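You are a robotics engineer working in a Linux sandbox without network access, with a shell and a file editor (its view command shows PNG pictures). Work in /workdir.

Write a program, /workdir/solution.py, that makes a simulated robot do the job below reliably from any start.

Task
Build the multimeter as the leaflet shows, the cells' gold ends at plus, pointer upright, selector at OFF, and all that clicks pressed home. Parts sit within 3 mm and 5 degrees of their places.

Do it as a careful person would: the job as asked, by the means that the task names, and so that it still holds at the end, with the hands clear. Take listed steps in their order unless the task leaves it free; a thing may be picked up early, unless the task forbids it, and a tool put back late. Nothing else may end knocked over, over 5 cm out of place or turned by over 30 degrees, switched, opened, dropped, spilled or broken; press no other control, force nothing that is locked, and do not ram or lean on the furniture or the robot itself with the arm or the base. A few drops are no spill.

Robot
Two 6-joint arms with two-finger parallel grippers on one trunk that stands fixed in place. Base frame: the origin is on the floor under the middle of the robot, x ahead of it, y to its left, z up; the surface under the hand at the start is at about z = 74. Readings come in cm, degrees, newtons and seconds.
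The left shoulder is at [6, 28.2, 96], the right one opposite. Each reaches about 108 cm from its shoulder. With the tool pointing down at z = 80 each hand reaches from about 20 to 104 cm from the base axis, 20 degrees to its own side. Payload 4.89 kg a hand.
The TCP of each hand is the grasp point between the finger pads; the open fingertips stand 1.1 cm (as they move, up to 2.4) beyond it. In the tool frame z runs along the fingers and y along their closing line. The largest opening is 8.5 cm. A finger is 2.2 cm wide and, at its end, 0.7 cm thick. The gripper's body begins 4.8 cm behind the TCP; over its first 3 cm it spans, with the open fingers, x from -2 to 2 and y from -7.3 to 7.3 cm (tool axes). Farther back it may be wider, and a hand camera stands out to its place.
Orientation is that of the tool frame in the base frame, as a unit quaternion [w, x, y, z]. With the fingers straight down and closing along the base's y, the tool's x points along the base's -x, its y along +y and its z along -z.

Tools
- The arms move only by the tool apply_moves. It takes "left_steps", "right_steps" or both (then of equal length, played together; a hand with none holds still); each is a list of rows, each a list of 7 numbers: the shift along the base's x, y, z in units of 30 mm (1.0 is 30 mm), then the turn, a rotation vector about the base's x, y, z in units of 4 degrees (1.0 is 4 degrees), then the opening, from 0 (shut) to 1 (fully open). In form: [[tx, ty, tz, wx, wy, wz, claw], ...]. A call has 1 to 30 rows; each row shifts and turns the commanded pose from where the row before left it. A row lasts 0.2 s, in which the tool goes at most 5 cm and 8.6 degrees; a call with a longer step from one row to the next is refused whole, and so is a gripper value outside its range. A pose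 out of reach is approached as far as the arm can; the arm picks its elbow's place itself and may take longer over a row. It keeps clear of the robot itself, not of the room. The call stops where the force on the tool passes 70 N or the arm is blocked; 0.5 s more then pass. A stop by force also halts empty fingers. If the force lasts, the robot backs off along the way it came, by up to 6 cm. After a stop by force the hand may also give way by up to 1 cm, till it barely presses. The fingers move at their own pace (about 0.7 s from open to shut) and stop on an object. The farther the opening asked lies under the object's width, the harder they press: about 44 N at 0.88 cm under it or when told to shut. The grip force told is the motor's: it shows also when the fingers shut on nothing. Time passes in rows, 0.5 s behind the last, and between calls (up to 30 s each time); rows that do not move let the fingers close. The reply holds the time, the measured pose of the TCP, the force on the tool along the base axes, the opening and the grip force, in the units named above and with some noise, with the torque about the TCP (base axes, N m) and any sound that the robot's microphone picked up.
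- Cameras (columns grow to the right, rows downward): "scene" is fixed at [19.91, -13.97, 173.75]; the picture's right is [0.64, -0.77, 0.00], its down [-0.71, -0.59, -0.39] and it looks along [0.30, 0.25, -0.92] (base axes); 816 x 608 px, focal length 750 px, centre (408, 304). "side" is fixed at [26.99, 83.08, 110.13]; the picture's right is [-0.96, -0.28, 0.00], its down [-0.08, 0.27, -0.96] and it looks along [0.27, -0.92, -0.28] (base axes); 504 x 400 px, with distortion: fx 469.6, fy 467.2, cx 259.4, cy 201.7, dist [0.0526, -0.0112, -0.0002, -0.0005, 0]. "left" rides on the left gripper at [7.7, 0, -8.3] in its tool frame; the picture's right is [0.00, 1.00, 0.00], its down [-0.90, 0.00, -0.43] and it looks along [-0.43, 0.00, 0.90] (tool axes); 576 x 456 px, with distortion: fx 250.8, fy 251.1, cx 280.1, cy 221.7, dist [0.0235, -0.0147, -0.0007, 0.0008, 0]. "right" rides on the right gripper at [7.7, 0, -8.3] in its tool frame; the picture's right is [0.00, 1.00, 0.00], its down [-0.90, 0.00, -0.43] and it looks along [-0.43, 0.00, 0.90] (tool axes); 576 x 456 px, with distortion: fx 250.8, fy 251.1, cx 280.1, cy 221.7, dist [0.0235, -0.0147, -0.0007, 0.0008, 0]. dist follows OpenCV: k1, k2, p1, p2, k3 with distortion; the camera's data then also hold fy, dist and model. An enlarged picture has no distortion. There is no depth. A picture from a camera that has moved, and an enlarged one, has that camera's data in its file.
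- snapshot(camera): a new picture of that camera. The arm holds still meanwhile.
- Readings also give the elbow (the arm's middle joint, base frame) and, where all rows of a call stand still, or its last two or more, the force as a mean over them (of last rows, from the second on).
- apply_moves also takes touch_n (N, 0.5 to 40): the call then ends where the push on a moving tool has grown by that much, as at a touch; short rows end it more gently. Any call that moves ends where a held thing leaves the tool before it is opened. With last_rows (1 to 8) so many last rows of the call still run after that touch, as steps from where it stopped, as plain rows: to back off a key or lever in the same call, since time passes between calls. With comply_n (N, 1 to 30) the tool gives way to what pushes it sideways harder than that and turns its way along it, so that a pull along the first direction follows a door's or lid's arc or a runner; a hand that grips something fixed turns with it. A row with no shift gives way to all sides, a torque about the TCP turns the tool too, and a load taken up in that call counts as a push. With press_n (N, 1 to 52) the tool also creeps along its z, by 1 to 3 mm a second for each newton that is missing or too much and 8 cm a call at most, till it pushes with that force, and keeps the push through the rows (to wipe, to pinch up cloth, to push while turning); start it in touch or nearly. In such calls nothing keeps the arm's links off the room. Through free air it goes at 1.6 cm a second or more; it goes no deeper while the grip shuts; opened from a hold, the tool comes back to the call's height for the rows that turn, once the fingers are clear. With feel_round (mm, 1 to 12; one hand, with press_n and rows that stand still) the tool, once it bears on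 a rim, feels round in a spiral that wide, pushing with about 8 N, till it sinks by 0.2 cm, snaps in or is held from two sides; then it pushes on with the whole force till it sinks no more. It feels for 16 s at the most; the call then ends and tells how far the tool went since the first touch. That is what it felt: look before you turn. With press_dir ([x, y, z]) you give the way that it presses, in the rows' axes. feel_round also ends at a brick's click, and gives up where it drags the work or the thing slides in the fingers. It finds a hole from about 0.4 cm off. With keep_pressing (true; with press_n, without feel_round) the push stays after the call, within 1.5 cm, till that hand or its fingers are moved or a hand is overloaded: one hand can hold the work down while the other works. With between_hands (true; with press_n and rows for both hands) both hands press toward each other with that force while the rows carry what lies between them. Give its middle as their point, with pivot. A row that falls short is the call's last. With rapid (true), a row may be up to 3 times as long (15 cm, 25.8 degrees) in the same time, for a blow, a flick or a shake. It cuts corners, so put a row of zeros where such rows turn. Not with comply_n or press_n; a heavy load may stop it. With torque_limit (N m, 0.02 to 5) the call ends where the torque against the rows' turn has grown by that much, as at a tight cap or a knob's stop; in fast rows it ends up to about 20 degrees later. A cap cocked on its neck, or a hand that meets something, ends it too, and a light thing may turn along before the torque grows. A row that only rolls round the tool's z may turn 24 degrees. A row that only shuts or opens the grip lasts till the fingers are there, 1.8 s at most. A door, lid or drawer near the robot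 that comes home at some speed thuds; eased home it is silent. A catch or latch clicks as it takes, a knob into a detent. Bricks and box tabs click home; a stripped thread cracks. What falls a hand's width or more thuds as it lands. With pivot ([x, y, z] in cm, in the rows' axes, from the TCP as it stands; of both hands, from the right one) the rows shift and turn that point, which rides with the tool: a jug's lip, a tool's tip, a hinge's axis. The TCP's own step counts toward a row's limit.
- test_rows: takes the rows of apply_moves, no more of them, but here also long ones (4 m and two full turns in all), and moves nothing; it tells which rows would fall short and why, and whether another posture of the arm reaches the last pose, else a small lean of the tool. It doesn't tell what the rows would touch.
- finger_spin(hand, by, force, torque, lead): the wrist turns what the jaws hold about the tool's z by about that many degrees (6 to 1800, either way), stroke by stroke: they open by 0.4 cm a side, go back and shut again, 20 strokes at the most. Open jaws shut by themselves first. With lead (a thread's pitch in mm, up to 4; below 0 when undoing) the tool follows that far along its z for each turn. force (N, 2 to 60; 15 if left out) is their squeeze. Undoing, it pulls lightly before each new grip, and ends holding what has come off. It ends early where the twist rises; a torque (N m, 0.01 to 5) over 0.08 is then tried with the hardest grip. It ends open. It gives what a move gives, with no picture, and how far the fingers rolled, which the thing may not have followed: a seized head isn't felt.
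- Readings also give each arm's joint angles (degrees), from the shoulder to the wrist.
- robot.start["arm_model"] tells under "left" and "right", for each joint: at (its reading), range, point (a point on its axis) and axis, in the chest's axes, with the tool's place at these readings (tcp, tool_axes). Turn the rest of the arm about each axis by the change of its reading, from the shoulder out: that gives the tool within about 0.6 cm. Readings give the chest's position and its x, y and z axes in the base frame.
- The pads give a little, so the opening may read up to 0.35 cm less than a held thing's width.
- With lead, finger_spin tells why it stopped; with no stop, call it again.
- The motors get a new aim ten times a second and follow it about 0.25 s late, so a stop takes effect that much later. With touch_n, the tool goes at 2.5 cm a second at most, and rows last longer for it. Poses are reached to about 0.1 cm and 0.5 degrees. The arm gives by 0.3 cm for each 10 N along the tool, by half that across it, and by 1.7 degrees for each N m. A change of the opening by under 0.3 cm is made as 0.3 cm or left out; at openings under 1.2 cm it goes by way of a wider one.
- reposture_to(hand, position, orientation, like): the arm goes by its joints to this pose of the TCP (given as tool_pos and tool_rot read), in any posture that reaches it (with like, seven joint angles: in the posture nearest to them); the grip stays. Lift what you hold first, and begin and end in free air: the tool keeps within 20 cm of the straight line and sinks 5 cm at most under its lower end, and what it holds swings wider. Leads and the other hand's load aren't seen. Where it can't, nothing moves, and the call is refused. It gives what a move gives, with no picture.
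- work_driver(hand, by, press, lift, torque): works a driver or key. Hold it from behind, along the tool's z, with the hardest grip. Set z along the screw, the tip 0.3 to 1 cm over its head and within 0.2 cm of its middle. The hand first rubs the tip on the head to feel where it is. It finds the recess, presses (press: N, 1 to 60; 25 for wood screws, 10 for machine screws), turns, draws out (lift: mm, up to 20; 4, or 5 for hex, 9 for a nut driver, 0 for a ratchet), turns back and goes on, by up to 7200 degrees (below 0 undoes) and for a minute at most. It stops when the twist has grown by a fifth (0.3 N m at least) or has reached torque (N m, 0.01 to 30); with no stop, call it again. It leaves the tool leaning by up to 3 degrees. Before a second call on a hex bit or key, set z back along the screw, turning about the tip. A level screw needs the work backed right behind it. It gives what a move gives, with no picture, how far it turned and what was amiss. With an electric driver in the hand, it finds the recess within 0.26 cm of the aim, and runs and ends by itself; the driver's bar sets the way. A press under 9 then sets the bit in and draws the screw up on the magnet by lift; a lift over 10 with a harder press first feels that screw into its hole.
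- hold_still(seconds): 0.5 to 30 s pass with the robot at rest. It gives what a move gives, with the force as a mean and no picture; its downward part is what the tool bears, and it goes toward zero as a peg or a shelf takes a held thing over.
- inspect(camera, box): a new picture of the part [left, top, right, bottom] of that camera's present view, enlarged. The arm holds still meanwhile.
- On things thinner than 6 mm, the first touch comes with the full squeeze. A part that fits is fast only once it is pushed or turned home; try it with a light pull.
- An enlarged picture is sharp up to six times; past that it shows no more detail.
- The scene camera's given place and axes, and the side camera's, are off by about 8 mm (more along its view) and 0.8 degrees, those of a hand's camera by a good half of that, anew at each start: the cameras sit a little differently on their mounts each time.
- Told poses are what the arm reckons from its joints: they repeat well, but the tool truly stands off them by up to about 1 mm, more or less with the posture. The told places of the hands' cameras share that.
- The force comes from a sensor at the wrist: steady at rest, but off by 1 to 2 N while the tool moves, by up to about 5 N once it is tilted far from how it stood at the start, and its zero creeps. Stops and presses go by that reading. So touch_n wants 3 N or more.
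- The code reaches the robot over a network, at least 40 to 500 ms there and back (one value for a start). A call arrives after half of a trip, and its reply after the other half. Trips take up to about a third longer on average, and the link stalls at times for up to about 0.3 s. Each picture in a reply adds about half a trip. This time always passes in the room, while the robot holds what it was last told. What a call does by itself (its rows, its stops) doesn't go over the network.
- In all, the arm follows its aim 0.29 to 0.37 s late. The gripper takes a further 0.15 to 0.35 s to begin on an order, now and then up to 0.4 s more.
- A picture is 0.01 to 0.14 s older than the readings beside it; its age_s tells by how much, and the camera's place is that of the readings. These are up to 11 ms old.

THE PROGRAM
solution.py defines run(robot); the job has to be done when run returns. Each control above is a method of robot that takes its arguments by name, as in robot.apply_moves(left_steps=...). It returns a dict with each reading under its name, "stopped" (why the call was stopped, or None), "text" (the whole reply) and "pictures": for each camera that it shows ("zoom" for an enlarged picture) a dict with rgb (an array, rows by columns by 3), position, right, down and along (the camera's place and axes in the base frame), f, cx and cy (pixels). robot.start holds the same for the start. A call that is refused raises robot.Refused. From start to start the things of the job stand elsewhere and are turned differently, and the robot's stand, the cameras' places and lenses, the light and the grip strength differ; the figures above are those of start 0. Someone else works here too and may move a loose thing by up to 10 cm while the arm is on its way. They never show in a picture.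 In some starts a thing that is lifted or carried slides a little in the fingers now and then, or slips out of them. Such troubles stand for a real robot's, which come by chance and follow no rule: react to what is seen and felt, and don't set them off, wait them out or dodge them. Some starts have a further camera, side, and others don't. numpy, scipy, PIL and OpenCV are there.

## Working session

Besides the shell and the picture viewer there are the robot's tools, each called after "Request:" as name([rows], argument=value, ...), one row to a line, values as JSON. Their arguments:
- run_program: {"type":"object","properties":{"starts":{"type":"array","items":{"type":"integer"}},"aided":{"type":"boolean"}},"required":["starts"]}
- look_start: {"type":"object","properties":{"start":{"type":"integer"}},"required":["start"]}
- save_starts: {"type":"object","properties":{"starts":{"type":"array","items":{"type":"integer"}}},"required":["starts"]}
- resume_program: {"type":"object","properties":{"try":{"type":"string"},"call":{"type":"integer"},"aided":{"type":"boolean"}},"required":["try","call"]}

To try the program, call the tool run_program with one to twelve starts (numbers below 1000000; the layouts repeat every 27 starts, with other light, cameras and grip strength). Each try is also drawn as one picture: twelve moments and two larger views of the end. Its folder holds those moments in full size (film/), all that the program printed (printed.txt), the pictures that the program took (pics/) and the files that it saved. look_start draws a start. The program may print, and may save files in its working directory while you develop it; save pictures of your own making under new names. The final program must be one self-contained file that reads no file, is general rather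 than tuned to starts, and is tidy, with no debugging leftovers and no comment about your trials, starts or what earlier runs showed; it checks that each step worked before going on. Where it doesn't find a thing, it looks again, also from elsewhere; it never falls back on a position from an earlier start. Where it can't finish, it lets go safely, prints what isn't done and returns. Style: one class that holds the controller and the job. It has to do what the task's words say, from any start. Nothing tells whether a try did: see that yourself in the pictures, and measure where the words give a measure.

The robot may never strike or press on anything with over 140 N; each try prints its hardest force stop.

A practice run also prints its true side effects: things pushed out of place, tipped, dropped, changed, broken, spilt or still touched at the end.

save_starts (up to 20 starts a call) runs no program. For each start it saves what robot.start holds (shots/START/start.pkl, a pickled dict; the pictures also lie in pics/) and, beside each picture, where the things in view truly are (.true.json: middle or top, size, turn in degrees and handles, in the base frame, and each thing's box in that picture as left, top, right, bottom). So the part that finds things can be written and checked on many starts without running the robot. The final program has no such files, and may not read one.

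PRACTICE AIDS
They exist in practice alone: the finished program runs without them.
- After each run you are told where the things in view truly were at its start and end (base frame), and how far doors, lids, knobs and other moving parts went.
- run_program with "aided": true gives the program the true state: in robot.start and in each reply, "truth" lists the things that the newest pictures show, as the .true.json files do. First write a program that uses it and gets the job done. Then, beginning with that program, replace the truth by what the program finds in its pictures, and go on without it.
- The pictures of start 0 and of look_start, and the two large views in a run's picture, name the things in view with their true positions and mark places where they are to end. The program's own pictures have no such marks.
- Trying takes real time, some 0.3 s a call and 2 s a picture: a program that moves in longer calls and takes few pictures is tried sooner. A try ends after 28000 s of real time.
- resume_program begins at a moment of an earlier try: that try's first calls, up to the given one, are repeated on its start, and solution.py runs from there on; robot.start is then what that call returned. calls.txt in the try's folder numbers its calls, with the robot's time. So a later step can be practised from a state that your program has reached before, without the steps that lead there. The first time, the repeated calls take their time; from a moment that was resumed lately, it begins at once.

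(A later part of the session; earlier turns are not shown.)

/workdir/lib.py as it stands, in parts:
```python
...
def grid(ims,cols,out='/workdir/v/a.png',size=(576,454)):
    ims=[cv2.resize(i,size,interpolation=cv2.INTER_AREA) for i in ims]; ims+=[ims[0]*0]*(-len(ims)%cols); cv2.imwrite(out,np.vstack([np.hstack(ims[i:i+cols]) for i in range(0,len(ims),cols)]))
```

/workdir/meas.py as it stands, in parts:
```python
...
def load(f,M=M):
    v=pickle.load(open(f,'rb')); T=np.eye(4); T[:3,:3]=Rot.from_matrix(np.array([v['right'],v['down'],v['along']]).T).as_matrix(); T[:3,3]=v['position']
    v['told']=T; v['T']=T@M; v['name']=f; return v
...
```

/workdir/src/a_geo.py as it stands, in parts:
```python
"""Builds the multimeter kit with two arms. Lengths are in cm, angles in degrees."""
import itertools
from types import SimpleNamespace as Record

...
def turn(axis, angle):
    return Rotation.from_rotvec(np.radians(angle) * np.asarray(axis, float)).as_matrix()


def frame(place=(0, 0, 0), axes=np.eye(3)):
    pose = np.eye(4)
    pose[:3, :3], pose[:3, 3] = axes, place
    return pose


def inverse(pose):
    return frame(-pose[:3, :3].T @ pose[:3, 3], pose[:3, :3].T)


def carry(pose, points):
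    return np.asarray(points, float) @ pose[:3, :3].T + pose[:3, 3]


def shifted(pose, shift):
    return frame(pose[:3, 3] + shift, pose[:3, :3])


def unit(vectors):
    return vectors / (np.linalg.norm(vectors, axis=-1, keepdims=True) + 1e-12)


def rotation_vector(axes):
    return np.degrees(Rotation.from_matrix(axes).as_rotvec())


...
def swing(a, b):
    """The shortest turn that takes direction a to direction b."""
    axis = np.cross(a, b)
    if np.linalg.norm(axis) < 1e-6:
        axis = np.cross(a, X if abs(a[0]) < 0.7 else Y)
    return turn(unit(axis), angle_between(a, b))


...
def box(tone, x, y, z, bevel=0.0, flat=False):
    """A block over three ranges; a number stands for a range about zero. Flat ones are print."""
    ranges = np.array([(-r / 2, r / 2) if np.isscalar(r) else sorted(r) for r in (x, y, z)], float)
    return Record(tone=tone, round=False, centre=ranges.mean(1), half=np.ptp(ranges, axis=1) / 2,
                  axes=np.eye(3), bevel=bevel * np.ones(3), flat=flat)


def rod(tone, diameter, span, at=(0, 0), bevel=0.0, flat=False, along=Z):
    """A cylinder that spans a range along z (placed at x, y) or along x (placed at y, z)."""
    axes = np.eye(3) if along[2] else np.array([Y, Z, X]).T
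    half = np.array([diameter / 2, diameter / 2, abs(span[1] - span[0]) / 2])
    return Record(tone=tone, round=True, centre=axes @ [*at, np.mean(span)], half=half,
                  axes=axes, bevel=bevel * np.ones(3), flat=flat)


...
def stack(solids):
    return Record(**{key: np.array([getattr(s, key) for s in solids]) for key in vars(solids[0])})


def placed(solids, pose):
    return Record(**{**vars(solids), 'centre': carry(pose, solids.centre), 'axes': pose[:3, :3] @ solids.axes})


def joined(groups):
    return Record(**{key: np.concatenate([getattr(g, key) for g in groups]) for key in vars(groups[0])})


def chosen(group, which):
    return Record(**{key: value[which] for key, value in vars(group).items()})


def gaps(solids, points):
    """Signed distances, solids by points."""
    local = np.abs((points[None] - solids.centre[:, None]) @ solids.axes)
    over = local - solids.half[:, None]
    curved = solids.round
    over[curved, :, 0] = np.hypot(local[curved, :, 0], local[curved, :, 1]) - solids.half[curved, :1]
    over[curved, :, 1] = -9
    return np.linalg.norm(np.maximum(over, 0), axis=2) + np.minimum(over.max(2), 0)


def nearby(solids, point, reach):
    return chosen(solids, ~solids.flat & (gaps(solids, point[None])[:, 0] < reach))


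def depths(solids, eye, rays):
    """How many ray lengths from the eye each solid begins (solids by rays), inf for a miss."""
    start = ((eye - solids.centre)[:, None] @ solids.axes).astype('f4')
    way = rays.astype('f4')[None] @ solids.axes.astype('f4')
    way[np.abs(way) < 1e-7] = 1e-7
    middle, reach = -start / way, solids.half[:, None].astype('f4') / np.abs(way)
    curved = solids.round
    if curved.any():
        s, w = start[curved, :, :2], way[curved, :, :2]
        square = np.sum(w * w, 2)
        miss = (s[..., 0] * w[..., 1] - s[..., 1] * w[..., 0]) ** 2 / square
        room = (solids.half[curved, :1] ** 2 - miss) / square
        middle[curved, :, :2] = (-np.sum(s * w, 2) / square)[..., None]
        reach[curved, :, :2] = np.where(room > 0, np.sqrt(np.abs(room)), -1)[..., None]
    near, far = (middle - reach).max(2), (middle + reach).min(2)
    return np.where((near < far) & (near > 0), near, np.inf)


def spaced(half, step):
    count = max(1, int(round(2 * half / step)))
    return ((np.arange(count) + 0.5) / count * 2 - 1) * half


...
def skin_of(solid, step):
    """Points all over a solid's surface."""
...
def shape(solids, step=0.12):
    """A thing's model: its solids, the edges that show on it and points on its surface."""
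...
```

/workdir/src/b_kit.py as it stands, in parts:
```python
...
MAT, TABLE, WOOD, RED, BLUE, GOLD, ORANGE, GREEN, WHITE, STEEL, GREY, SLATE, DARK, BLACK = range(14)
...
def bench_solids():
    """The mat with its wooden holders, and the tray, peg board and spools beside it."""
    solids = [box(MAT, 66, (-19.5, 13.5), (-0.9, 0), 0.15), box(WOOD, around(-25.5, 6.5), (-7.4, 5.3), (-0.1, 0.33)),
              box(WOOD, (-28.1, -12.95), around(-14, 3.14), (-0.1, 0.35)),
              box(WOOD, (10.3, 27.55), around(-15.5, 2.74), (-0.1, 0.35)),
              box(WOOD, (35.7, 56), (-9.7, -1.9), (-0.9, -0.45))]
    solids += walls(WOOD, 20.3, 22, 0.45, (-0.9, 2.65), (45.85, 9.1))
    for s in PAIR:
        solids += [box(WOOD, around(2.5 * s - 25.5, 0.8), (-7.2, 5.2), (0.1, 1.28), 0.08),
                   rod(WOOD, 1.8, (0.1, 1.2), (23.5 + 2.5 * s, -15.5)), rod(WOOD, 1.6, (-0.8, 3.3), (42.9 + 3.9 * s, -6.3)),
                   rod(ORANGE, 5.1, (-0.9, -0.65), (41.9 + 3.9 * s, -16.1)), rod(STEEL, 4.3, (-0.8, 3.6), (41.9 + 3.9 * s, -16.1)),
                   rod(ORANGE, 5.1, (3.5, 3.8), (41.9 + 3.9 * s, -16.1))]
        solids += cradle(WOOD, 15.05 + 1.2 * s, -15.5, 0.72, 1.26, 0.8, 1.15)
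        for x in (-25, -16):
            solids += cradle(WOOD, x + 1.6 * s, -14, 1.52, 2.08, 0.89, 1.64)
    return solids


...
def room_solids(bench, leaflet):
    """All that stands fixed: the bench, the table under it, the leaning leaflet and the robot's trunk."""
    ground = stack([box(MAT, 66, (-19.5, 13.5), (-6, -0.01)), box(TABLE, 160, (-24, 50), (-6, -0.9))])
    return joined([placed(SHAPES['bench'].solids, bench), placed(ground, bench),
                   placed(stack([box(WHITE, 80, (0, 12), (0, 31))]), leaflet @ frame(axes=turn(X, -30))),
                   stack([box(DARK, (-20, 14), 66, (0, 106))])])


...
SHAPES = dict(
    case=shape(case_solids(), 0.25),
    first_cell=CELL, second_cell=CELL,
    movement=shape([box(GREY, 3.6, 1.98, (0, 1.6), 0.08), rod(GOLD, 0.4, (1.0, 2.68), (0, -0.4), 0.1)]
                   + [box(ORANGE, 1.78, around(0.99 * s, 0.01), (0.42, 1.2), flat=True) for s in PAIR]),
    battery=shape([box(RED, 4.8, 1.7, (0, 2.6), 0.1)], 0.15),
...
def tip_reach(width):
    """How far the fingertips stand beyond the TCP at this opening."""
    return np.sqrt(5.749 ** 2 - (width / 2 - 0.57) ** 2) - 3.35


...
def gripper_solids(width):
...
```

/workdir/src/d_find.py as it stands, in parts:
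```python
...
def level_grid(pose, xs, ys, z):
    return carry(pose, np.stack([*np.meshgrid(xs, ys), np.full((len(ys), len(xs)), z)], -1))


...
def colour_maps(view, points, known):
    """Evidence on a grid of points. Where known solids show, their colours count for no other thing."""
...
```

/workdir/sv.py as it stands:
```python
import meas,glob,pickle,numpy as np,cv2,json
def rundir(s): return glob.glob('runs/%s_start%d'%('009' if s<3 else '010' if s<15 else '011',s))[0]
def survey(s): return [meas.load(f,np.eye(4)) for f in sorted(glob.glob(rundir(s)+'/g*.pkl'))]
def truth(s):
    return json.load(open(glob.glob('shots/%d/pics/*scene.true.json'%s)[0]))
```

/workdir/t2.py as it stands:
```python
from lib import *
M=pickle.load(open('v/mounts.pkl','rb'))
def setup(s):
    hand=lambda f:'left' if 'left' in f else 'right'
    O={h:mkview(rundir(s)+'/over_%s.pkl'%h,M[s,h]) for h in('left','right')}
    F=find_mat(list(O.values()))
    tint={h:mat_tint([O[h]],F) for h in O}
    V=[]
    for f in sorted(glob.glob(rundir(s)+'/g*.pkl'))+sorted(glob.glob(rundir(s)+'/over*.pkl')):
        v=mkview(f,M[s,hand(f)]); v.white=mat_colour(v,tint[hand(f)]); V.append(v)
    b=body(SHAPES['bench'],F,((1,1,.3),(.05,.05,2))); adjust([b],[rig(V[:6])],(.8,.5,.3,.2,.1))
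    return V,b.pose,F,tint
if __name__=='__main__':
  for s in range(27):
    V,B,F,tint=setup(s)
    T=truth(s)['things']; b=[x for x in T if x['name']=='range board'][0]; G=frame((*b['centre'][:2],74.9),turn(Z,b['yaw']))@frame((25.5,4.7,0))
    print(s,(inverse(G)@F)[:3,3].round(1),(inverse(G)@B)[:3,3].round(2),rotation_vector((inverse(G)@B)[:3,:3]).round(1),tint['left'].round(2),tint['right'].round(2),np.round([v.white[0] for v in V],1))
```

```bash
cd /workdir; cat > src/e_plan.py <<'E'


# ---------------------------------------------------------------- the arms

def arm_chain(start, side):
    model = start['arm_model'][side]
    chest = frame(start['chest position'], np.array(start['chest axes']).T)
    real = np.linalg.norm(model['axis'], axis=1) > 0.5
    return Record(real=real, at=np.array(model['at'])[real], limits=np.array(model['range'])[real],
                  points=carry(chest, model['point'])[real], axes=unit(np.array(model['axis'])[real] @ chest[:3, :3].T),
                  tool=tool_pose(start, side))


def tool_pose(readings, side):
    return frame(readings[side + '_tool_pos'], Rotation.from_quat(np.roll(readings[side + '_tool_rot'], -1)).as_matrix())


def posture(chain, angles):
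    pose, points, axes = np.eye(4), [], []
    spins = Rotation.from_rotvec(np.radians(angles - chain.at)[:, None] * chain.axes).as_matrix()
    for point, axis, spin in zip(chain.points, chain.axes, spins):
        points.append(carry(pose, point))
        axes.append(pose[:3, :3] @ axis)
        pose = pose @ frame(point - spin @ point, spin)
    return Record(angles=angles, points=np.array(points), axes=np.array(axes), tool=pose @ chain.tool)


def posture_for(chain, tool, seed=None):
    """The posture that brings the hand to this pose, well inside the joints' ranges, or None."""
    angles = np.array(chain.at if seed is None else seed)
    for _ in range(14):
        arm = posture(chain, angles)
        pointing = arm.tool[:3, 2]
        error = np.r_[tool[:3, 3] - arm.tool[:3, 3], 20 * np.cross(pointing, tool[:3, 2])]
        if np.linalg.norm(error) < 0.2:
            roll = rotation_vector(tool[:3, :3] @ arm.tool[:3, :3].T) @ arm.axes[5]
            angles[5] = (angles[5] + roll + 180) % 360 - 180
            inside = (angles > chain.limits[:, 0] + 8) & (angles < chain.limits[:, 1] - 8)
            return posture(chain, angles) if inside.all() and angles[2] > 20 and 12 < angles[4] < 168 else None
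        tipping = arm.axes[:5] - np.outer(arm.axes[:5] @ pointing, pointing)
        rates = np.hstack([np.cross(arm.axes[:5], arm.tool[:3, 3] - arm.points[:5]), 20 * tipping])
        step = np.degrees(np.linalg.solve(rates @ rates.T + np.eye(5), rates @ error))
        angles[:5] += step / max(1, np.abs(step).max() / 25)
    return None


def limbs(arm):
    """Rods that cover an arm from its elbow to its wrist."""
    corners = [*arm.points[2:5], carry(arm.tool, -24 * Z)]
    rods = [placed(stack([rod(BLACK, 11, (-5, np.linalg.norm(b - a) + 5))]), frame(a, swing(Z, unit(b - a))))
            for a, b in zip(corners, corners[1:])]
    return joined(rods)


@functools.lru_cache(None)
def probes(width, spare):
    """Points on the gripper as it closes by so much a side on this width, and the extra room each needs."""
    tip, outer = tip_reach(width), width / 2 + spare + 0.655
    points = [skin_of(box(0, 2.2, (s * width / 2, s * outer), span), step)
              for s in PAIR for span, step in (((tip - 1.5, tip), 0.28), ((tip - 3.75, tip - 2), 0.6))]
    points += [skin_of(solid, max(0.6, 0.15 * (tip - solid.centre[2])))
               for solid in gripper_solids(width + 2 * spare)[4:] + [camera_solid()]]
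    points = np.concatenate(points)
    return Record(points=points, room=np.clip(0.1 * (tip - 2 - points[:, 2]), 0, 1))


def clearance(arm, width, spare, solids):
    """The least gap between the solids and an arm with its gripper."""
    hand = probes(round(width, 2), spare)
    corners = np.array([(arm.points[2] + arm.points[3]) / 2, *arm.points[3:5], carry(arm.tool, -24 * Z)])
    spine = np.linspace(corners[:-1], corners[1:], 4).reshape(-1, 3)
    close = nearby(solids, carry(arm.tool, -8 * Z), 19)
    return min((gaps(close, carry(arm.tool, hand.points)).min(0, initial=9) - hand.room).min(), gaps(solids, spine).min() - 6.5)


# ---------------------------------------------------------------- choosing how to take a part

def grip(x, y, z, closing=Y, spin=0):
    """A block within a part that can be pinched. Its patch lies midway between the pads."""
    block, axes = box(0, x, y, z), swing(Y, closing)
    half, axes = np.abs(block.half @ axes), turn(Z, spin) @ axes
    patch = np.stack(np.meshgrid(*[spaced(h, max(0.08, h / 12)) for h in half * (1, 0, 1)]), -1).reshape(-1, 3)
    return Record(axes=axes, width=2 * half[1], patch=patch @ axes.T + block.centre)


def cylinder_grips(diameter, span):
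    return [grip(0, diameter, span), grip(0.8 * diameter, 0.8 * diameter, span, Z)]


def block_grips(x, y, z, closings):
    return [grip(x, y, z, closing) for closing in closings]


GRIPS = dict(
    first_cell=[grip(0, 1.45, (-2.4, 2.3)), grip(0.5, 0.5, 5.0, Z)], movement=block_grips(3.6, 1.98, (0, 1.6), (X, Y)),
    battery=block_grips(4.8, 1.7, (0, 2.6), (X, Y)), board=[grip(10.4, 4.2, (0, 0.3))],
    trimmer=[grip(1.4, 1.4, (0, 1.3)), grip(0, 0.6, (1.3, 2.9))], buzzer=cylinder_grips(1.4, (0, 1.4)),
    fuse=[grip(0, 0.58, 3.1), grip(0.5, 0.5, 3.16, Z)], rotor=cylinder_grips(2.46, (0, 1.2)),
    scale=[grip(10.4, 4.4, (0, 0.25))], panel=[grip(11.7, 5.2, (0, 3.2))], window=[grip(11.7, 5.2, (0, 4.38))],
    pointer=[grip(0, 1.3, (0, 0.9), Y, spin) for spin in range(0, 180, 15)] + [grip(1, 1, (0, 0.9), Z)],
    cover=[grip(4.7, 1.2, (3.2, 4.3)), grip(11.7, 5.2, (0, 3.2))], wheel=cylinder_grips(1.7, (0, 1.4)),
    red_jack=[grip(0, 1.4, (0.7, 1.9)), grip(0.6, 0.6, (0, 1.9), Z)],
    selector=[grip(0.9, 3.15, (1.1, 2.12), X)] + [grip(0, 3.4, (0, 1.1), Y, spin) for spin in range(0, 180, 30)])
GRIPS.update(second_cell=GRIPS['first_cell'], black_jack=GRIPS['red_jack'])
# How many turns about its z leave a part as it was.
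FOLDS = dict(first_cell=24, second_cell=24, fuse=24, buzzer=24, rotor=24, wheel=24, red_jack=24, black_jack=24,
             trimmer=4, battery=2, window=2, cover=2)
SPARE = 0.2


def symmetries(kind):
    count = FOLDS.get(kind, 1)
    spins = [frame(axes=turn(Z, 360 / count * k)) for k in range(count)]
    return np.array(spins + [spin @ frame(axes=turn(X, 180)) for spin in spins if kind == 'fuse'])


def lean_cost(axes):
    """What it costs to lean the tool and to tip its closing line."""
    lean = np.degrees(np.arccos(np.clip(-axes[..., 2, 2], -1, 1)))
    skew = np.degrees(np.arcsin(np.minimum(np.abs(axes[..., 2, 1]), 1)))
    return np.where((lean < 77) & (skew < 40), 0.4 * (lean / 70) ** 2 + 0.002 * lean + 0.5 * (skew / 30) ** 2, np.inf)


def room_cost(gap):
    return np.where(gap > 0.04, 1.2 * np.clip(1 - gap / 0.32, 0, 1) ** 2, np.inf)


def tip_gaps(solids, poses, width, spare, swell=0.0):
    """The gap between the solids and the fingers' ends, for many poses of the tool."""
    tip, across = tip_reach(width) + swell, np.array([0, 0.5, 1]) * (spare + 0.655) + width / 2
    points = np.array([(x * (1.1 + swell), s * y, tip - z) for s in PAIR for y in across
                       for z, xs in ((0, np.linspace(-1, 1, 7)), (0.7, PAIR), (1.5, PAIR)) for x in xs])
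    found = [np.zeros(0)]
    for first in range(0, len(poses), 128):
        some = poses[first:first + 128]
        spots = (points @ some[:, :3, :3].transpose(0, 2, 1) + some[:, None, :3, 3]).reshape(-1, 3)
        middle = spots.mean(0)
        close = nearby(solids, middle, np.linalg.norm(spots - middle, axis=1).max() + 0.4)
        found.append(gaps(close, spots).min(0, initial=1).reshape(len(some), -1).min(1))
    return np.concatenate(found)


def pinches(model, grasp, axes):
    """Poses of the tool, in the part's frame and with these axes, that pinch the part firmly, with their costs."""
    centre = grasp.patch.mean(0)
    local = (grasp.patch - centre) @ axes
    wide, deep = local[:, 0].max(), local[:, 2].max()
    depth = np.array([0.15, 0.25, 0.35, 0.45, 0.55, 0.7, 0.85, 1.0, 1.2, 1.5, 1.9])
    x, z = (v.reshape(-1, 1) for v in np.meshgrid(np.linspace(-1, 1, 15) * (wide + 0.7), depth[depth < 2 * deep + 0.75] - deep))
    inside = np.minimum(z - local[:, 2], 1.1 - np.abs(local[:, 0] - x))
    share = np.clip(inside / 0.1, 1e-6, 1)
    share /= share.sum(1, keepdims=True)
    touch = share @ local
    spread = np.sqrt(12 * np.maximum(share @ np.sum(local ** 2, 1) - np.sum(touch ** 2, 1), 0))
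    firm = np.clip(inside.max(1) / 0.45, 0, 1) * np.minimum(0.15 + spread, 1)
    cost = (1.6 * (1 - firm) ** 2 + 0.06 * np.linalg.norm(touch @ axes.T + centre - model.middle, axis=1)
            + 0.12 * np.abs(x[:, 0] - touch[:, 0]))
    holds = np.array([frame(centre + axes @ (u, 0, v - tip_reach(grasp.width)), axes) for u, v in zip(x[:, 0], z[:, 0])])
    pads = stack(gripper_solids(grasp.width + 0.1)[:4])
    pads.half = pads.half + (0.06, 0, 0.06)
    keep = [k for k in np.flatnonzero(firm > 0.2) if gaps(pads, carry(inverse(holds[k]), model.skin)).min() > 0]
    return holds[keep], cost[keep]


def plan_transfer(kind, pose, goals_for, solids, chains):
    """The cheapest way for one hand to take the part from its pose to one of the goals, or None.
    For each grip, goals_for gives the part's possible poses, their costs and a weight for leaning there."""
    model, starts, options = SHAPES[kind], pose @ symmetries(kind), []
    solids = chosen(solids, ~solids.flat)
    for grasp in GRIPS[kind]:
        goals, costs, weight = goals_for(grasp)
        for slant in range(0, 360, 10):
            axes = grasp.axes @ turn(Y, slant)
            leans = lean_cost(starts[:, :3, :3] @ axes), costs + weight * lean_cost(goals[:, :3, :3] @ axes)
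            options.append((sum(lean.min() for lean in leans), grasp, axes, (starts, goals), leans))
    best = Record(cost=8.0)
    for bound, grasp, axes, ends, leans in sorted(options, key=lambda option: option[0]):
        if bound > best.cost - 0.15:
            break
        holds, own = pinches(model, grasp, axes)
        tables = []
        for poses, lean in zip(ends, leans):
            table = np.full((len(holds), len(poses)), np.inf)
            floor = own + sum(t.min(1) for t in tables) + (0 if tables else leans[1].min())
            rows, columns = np.nonzero(floor[:, None] + lean < best.cost)
            table[rows, columns] = lean[columns] + room_cost(tip_gaps(solids, poses[columns] @ holds[rows], grasp.width, SPARE))
            tables.append(table)
        totals = own + sum(table.min(1) for table in tables)
        for k, side, flip in itertools.product(np.argsort(totals)[:3], chains, (0, 180)):
            if totals[k] < best.cost - 0.05:
                hold = holds[k] @ frame(axes=turn(Z, flip))
                take, put = (best_stance(chains[side], poses, hold, lean, table[k], grasp.width, solids)
                             for poses, lean, table in zip(ends, leans, tables))
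                if own[k] + take.cost + put.cost < best.cost:
                    best = Record(cost=own[k] + take.cost + put.cost, side=side, hold=hold, width=grasp.width, take=take, put=put)
    return best if best.cost < 8 else None


def best_stance(chain, poses, hold, leans, bounds, width, solids):
    """Of the part's equivalent poses, the one where the whole arm holds it most at ease."""
    best = Record(cost=np.inf)
    order = np.argsort(bounds + 0.02 * (poses @ hold)[:, 0, 0] + 0.02)
    for k in order[:12]:
        if bounds[k] >= best.cost - 0.03:
            continue
        arm = posture_for(chain, poses[k] @ hold)
        if arm and posture_for(chain, shifted(arm.tool, 6 * Z), arm.angles):
            gap = clearance(arm, width, SPARE, solids)
            across = max(0, -arm.tool[1, 3] * np.sign(chain.points[0, 1]))
            cost = leans[k] + room_cost(gap) + 0.15 * (arm.angles[5] / 170) ** 2 + 0.01 * across
            if cost < best.cost:
                best = Record(cost=cost, part=poses[k], arm=arm, gap=gap)
    return best


def free_spot(bench, solids, near):
    """A roomy place on the mat, not far from the given point."""
    points = level_grid(bench, np.arange(-28, 29), np.arange(-15, 8), 0).reshape(-1, 3)
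    standing = chosen(solids, ~solids.flat & (solids.tone > TABLE))
    room = np.min([gaps(standing, points + height * Z).min(0) for height in (0.2, 2.5)], 0)
    return points[np.argmax(np.minimum(room, 5.5) - 0.03 * np.linalg.norm(points - near, axis=1))]


def rests_at(model, spot, axes):
    """The poses, one for each heading, in which a part turned this way just clears the mat at the spot."""
    place = -axes @ model.middle * (1, 1, 0) + (0.04 - (model.skin @ axes.T)[:, 2].min()) * Z
    return [frame(spot, turn(Z, yaw)) @ frame(place, axes) for yaw in range(0, 360, 30)]
E
python3 - <<'E'
p='/workdir/src/a_geo.py'; s=open(p).read()
s=s.replace("import itertools\n","import functools\nimport itertools\n"); open(p,'w').write(s)
p='/workdir/src/b_kit.py'; s=open(p).read()
s+='''

def camera_solid():
    return box(BLACK, (5.6, 10.6), 4.4, (-13, -7.4))
'''
open(p,'w').write(s)
E
sleep 60; cat v/o1.txt v/o2.txt
```

```text
0 48s leaf 19.5 scale:e1.2 m0.61 c0.86 | rotor:e0.8 m0.59 c0.55 | wheel:e0.6 m0.38 c0.27 | red_jack:e19.9 m0.60 c0.38 | pointer:e-1.0 m0.54 c0.52 | black_jack:NONE | fuse:e56.6 m0.37 c0.27
1 49s leaf 16.7 scale:e1.2 m0.65 c0.94 | fuse:e48.5 m0.37 c0.28
2 43s leaf 18.0 scale:e1.2 m0.46 c0.58 | cover:e38.3 m0.67 c0.61 | movement:e-1.0 m0.46 c0.38 | rotor:NONE | fuse:e34.8 m0.35 c0.22
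3 43s leaf 19.3 scale:e1.2 m0.66 c0.90 | movement:e-1.0 m0.42 c0.26 | rotor:NONE | fuse:e36.3 m0.37 c0.27
4 46s leaf 17.7 scale:e1.2 m0.56 c0.70 | fuse:e27.7 m0.37 c0.26
5 42s leaf 18.3 scale:e1.2 m0.65 c0.94 | movement:e-1.0 m0.48 c0.40 | rotor:NONE | fuse:e48.1 m0.36 c0.26
6 39s leaf 18.7 scale:e1.2 m0.55 c0.72 | movement:e-1.0 m0.52 c0.40 | fuse:e54.3 m0.35 c0.25
7 52s leaf 18.2 scale:e1.2 m0.57 c0.80 | second_cell:e15.3 m0.50 c0.62 | movement:e-1.0 m0.53 c0.65 | trimmer:NONE | fuse:e53.0 m0.34 c0.25
8 41s leaf 18.0 scale:e1.2 m0.52 c0.67 | fuse:e52.4 m0.36 c0.30
9 47s leaf 17.3 scale:e1.2 m0.61 c0.87 | second_cell:e0.2 m0.39 c0.42 | movement:e-1.0 m0.44 c0.23 | black_jack:e0.2 m0.52 c0.32 | fuse:e41.1 m0.38 c0.14
10 45s leaf 17.5 scale:e1.2 m0.58 c0.73 | movement:e-1.0 m0.46 c0.37 | rotor:NONE | fuse:e45.6 m0.35 c0.22
11 44s leaf 18.2 scale:e1.2 m0.61 c0.81 | second_cell:e0.2 m0.39 c0.33 | fuse:NONE
12 43s leaf 19.5 scale:e1.2 m0.54 c0.66 | second_cell:e0.9 m0.48 c0.36 | red_jack:e0.7 m0.65 c0.57 | pointer:e-1.0 m0.48 c0.37 | buzzer:e47.8 m0.50 c0.51 | fuse:e25.2 m0.34 c0.23
13 49s leaf 17.5 scale:e1.2 m0.55 c0.67 | trimmer:e0.7 m0.67 c0.59 | black_jack:e31.1 m0.54 c0.52 | buzzer:e40.8 m0.50 c0.43 | fuse:e36.8 m0.36 c0.27
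14 47s leaf 16.0 scale:e1.2 m0.62 c0.88 | movement:e-1.0 m0.53 c0.28 | fuse:e59.4 m0.37 c0.30
15 44s leaf 21.2 scale:e1.2 m0.54 c0.71 | movement:e-1.0 m0.45 c0.38 | rotor:NONE | fuse:e52.0 m0.34 c0.22
16 46s leaf 19.0 scale:e1.2 m0.59 c0.74 | fuse:e27.2 m0.38 c0.41
17 42s leaf 17.0 scale:e1.2 m0.53 c0.69 | first_cell:e0.2 m0.44 c0.39 | movement:e-1.0 m0.43 c0.26 | fuse:e60.9 m0.40 c0.46
18 47s leaf 15.7 scale:e1.2 m0.61 c0.89 | movement:e-1.0 m0.54 c0.31 | fuse:e25.6 m0.37 c0.28
19 43s leaf 17.0 scale:e1.2 m0.62 c0.80 | fuse:e26.6 m0.35 c0.23
20 44s leaf 17.5 scale:e1.2 m0.65 c0.86 | battery:e0.2 m0.45 c0.43 | movement:e-1.0 m0.48 c0.44 | rotor:NONE | trimmer:e0.3 m0.42 c0.34 | pointer:e-1.0 m0.54 c0.54 | black_jack:e0.2 m0.53 c0.50 | buzzer:e0.3 m0.52 c0.49 | fuse:e62.5 m0.37 c0.24
21 38s leaf 18.3 scale:e1.2 m0.63 c0.90 | fuse:e52.8 m0.37 c0.28
22 44s leaf 17.8 scale:e1.2 m0.53 c0.69 | fuse:e55.6 m0.38 c0.28
23 42s leaf 18.8 scale:e1.2 m0.56 c0.69 | movement:e-1.0 m0.45 c0.25 | rotor:NONE | fuse:NONE
24 43s leaf 17.2 scale:e1.2 m0.63 c0.90 | fuse:e34.7 m0.34 c0.25
25 46s leaf 20.0 scale:e1.2 m0.62 c0.90 | movement:e-1.0 m0.47 c0.41 | rotor:NONE | fuse:e44.3 m0.38 c0.28
26 42s leaf 19.0 scale:e1.2 m0.65 c0.94 | fuse:e58.1 m0.38 c0.30
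```

```bash
cd /workdir; sed -i 's/(-7.2, 5.2), (0.1, 1.28), 0.08)/(-7.2, 5.2), (-0.8, 1.28), 0.08)/' src/b_kit.py
export OMP_NUM_THREADS=1 OPENBLAS_NUM_THREADS=1; python3 -m cProfile -s tottime t3.py 20 | head -24; cp v/a.png v/a20.png
```

```text
20 34s leaf 17.5 battery:e0.2 m0.45 c0.43 | movement:e-1.0 m0.47 c0.43 | rotor:NONE | trimmer:e0.3 m0.42 c0.34 | pointer:e-1.0 m0.53 c0.54 | black_jack:e0.2 m0.54 c0.50 | buzzer:e0.3 m0.52 c0.49 | fuse:NONE
         4190376 function calls (4175375 primitive calls) in 34.910 seconds

   Ordered by: internal time

   ncalls  tottime  percall  cumtime  percall filename:lineno(function)
   202807   17.640    0.000   17.640    0.000 {method 'reduce' of 'numpy.ufunc' objects}
     9986    5.133    0.001   20.219    0.002 a_geo.py:111(depths)
     9990    4.026    0.000    4.026    0.000 {matchTemplate}
     6486    0.794    0.000    0.794    0.000 c_fit.py:5(pixels)
      520    0.707    0.001    1.316    0.003 d_find.py:52(evidence)
     1840    0.496    0.000    2.054    0.001 c_fit.py:50(edge_offsets)
    72805    0.309    0.000    1.483    0.000 _linalg.py:2623(norm)
     5231    0.259    0.000    0.748    0.000 a_geo.py:97(gaps)
     3724    0.254    0.000    0.254    0.000 {remap}
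    45219    0.230    0.000    0.900    0.000 a_geo.py:37(unit)
     1923    0.207    0.000    3.237    0.002 c_fit.py:25(outline)
    14641    0.202    0.000    0.628    0.000 numeric.py:1556(cross)
     4457    0.199    0.000    0.199    0.000 {method 'argmin' of 'numpy.ndarray' objects}
       56    0.175    0.003   14.488    0.259 d_find.py:219(guesses)
       71    0.160    0.002    0.160    0.002 {filter2D}
    12933    0.157    0.000    0.867    0.000 a_geo.py:45(angle_between)
    12059    0.157    0.000    0.162    0.000 a_geo.py:93(chosen)
       19    0.149    0.008   10.224    0.538 d_find.py:137(likely_places)
```

View /workdir/v/a20.png

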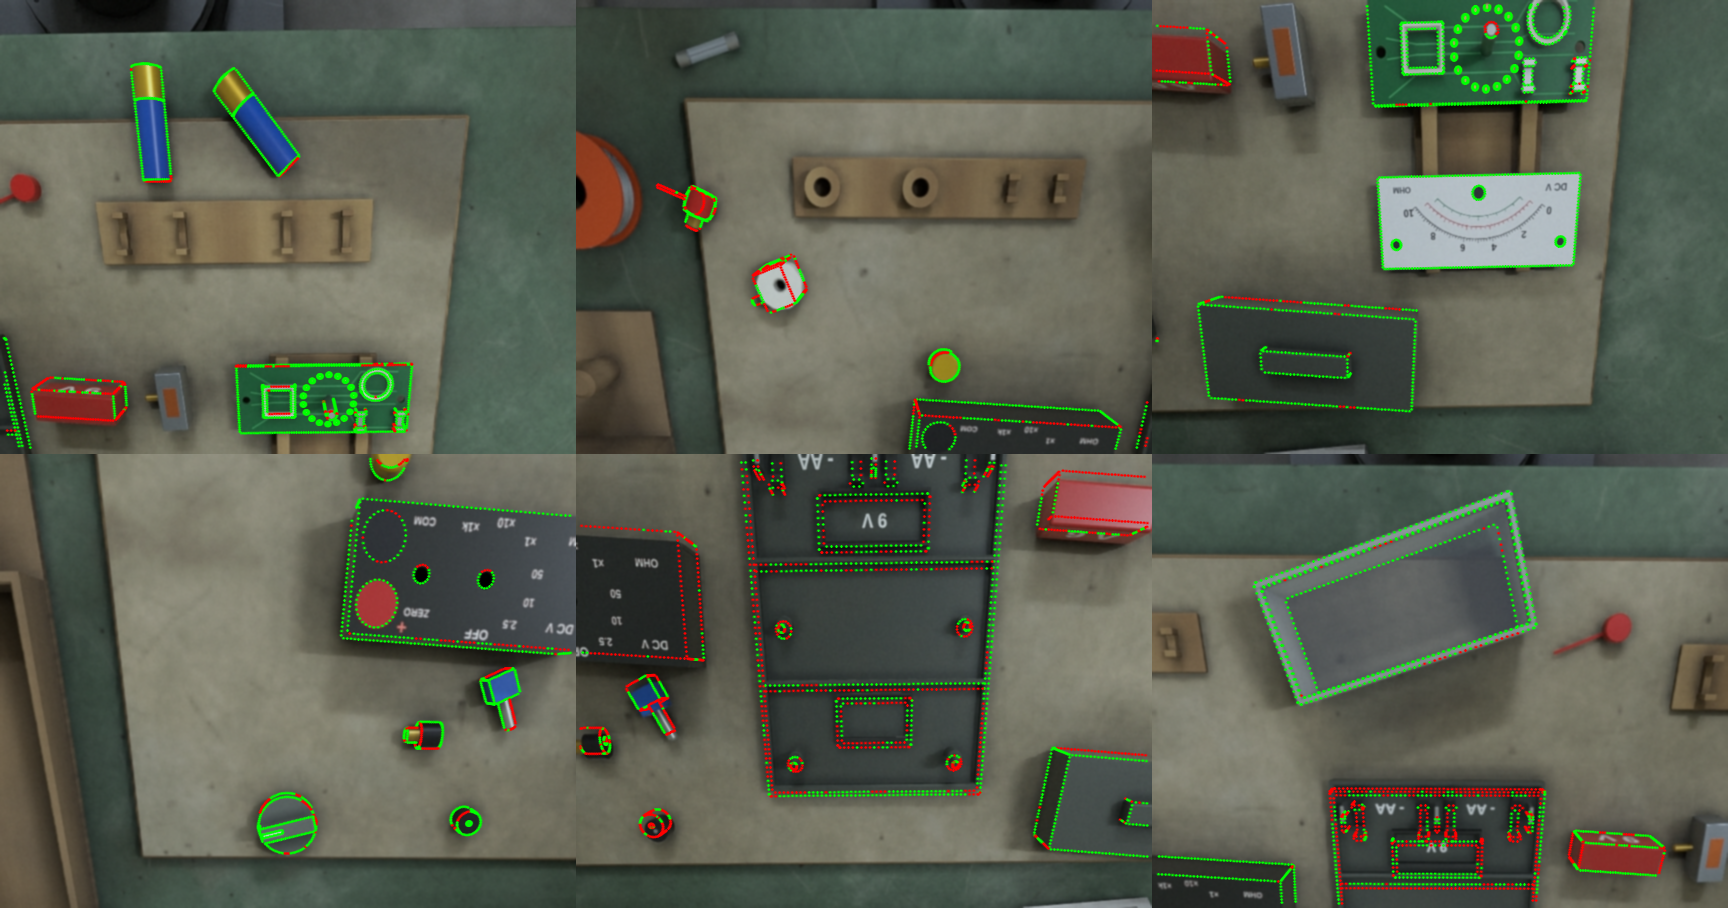

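```bash
cd /workdir; python3 - <<'E'
p='src/a_geo.py'; s=open(p).read()
a=s.index('def gaps('); b=s.index('def spaced(')
s=s[:a]+'''def gaps(solids, points):
    """Signed distances, solids by points."""
    axes = solids.axes.transpose(0, 2, 1)
    local = np.abs(axes.astype('f4') @ points.T.astype('f4') - (axes @ solids.centre[..., None]).astype('f4'))
    curved = solids.round
    local[curved, 0] = np.hypot(local[curved, 0], local[curved, 1])
    local[curved, 1] = -9
    over = local - solids.half[..., None].astype('f4')
    return np.sqrt(np.sum(np.maximum(over, 0) ** 2, 1)) + np.minimum(over.max(1), 0)


def nearby(solids, point, reach):
    return chosen(solids, ~solids.flat & (gaps(solids, point[None])[:, 0] < reach))


def depths(solids, eye, rays):
    """How many ray lengths from the eye each solid begins (solids by rays), inf for a miss."""
    axes, half = solids.axes.transpose(0, 2, 1), solids.half[..., None].astype('f4')
    start = (axes @ (eye - solids.centre)[..., None]).astype('f4')
    way = axes.astype('f4') @ rays.T.astype('f4')
    way[np.abs(way) < 1e-7] = 1e-7
    middle, reach = -start / way, half / np.abs(way)
    curved = solids.round
    if curved.any():
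        s, w = start[curved, :2], way[curved, :2]
        square = np.sum(w * w, 1)
        room = (half[curved, 0] ** 2 - (s[:, 0] * w[:, 1] - s[:, 1] * w[:, 0]) ** 2 / square) / square
        middle[curved, :2] = (-np.sum(s * w, 1) / square)[:, None]
        reach[curved, :2] = np.where(room > 0, np.sqrt(np.abs(room)), -1)[:, None]
    near, far = (middle - reach).max(1), (middle + reach).min(1)
    return np.where((near < far) & (near > 0), near, np.inf)


'''+s[b:]
open(p,'w').write(s)
E
cat > t7.py <<'E'
from lib import *
from t2 import setup
ims=[]
for s in (20,15,2,0):
    V,B,F,tint=setup(s); B,Lf,P=pickle.load(open('v/found%d.pkl'%s,'rb')); B2,L=pickle.load(open('v/lab%d.pkl'%s,'rb'))
    known=joined([room_solids(B,Lf)]+[placed(SHAPES[k].solids,p) for k,p,m in L if k!='cell' and SHAPES[k].radius>4])
    points=level_grid(B,np.arange(-43,43,.2),np.arange(19,-24,-.2),.5); tot=np.zeros(points.shape[:2]+(3,)); W=np.zeros(points.shape[:2])+1e-9
    for v in V[:6]:
        m=colour_maps(v,points,known); sh=m.shown*unit(m.rays)[...,2]**12; W+=sh
        tot+=sh[...,None]*np.stack([np.maximum(m.suits[...,GREY],0),np.maximum(m.suits[...,WHITE],0),m.strange],-1)
    im=(255*tot/W[...,None]).astype('u1'); im[W<1e-6]=60; ims.append(im)
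grid(ims,2,size=(860,430))
E
python3 t7.py
```

```text
(no output)
```

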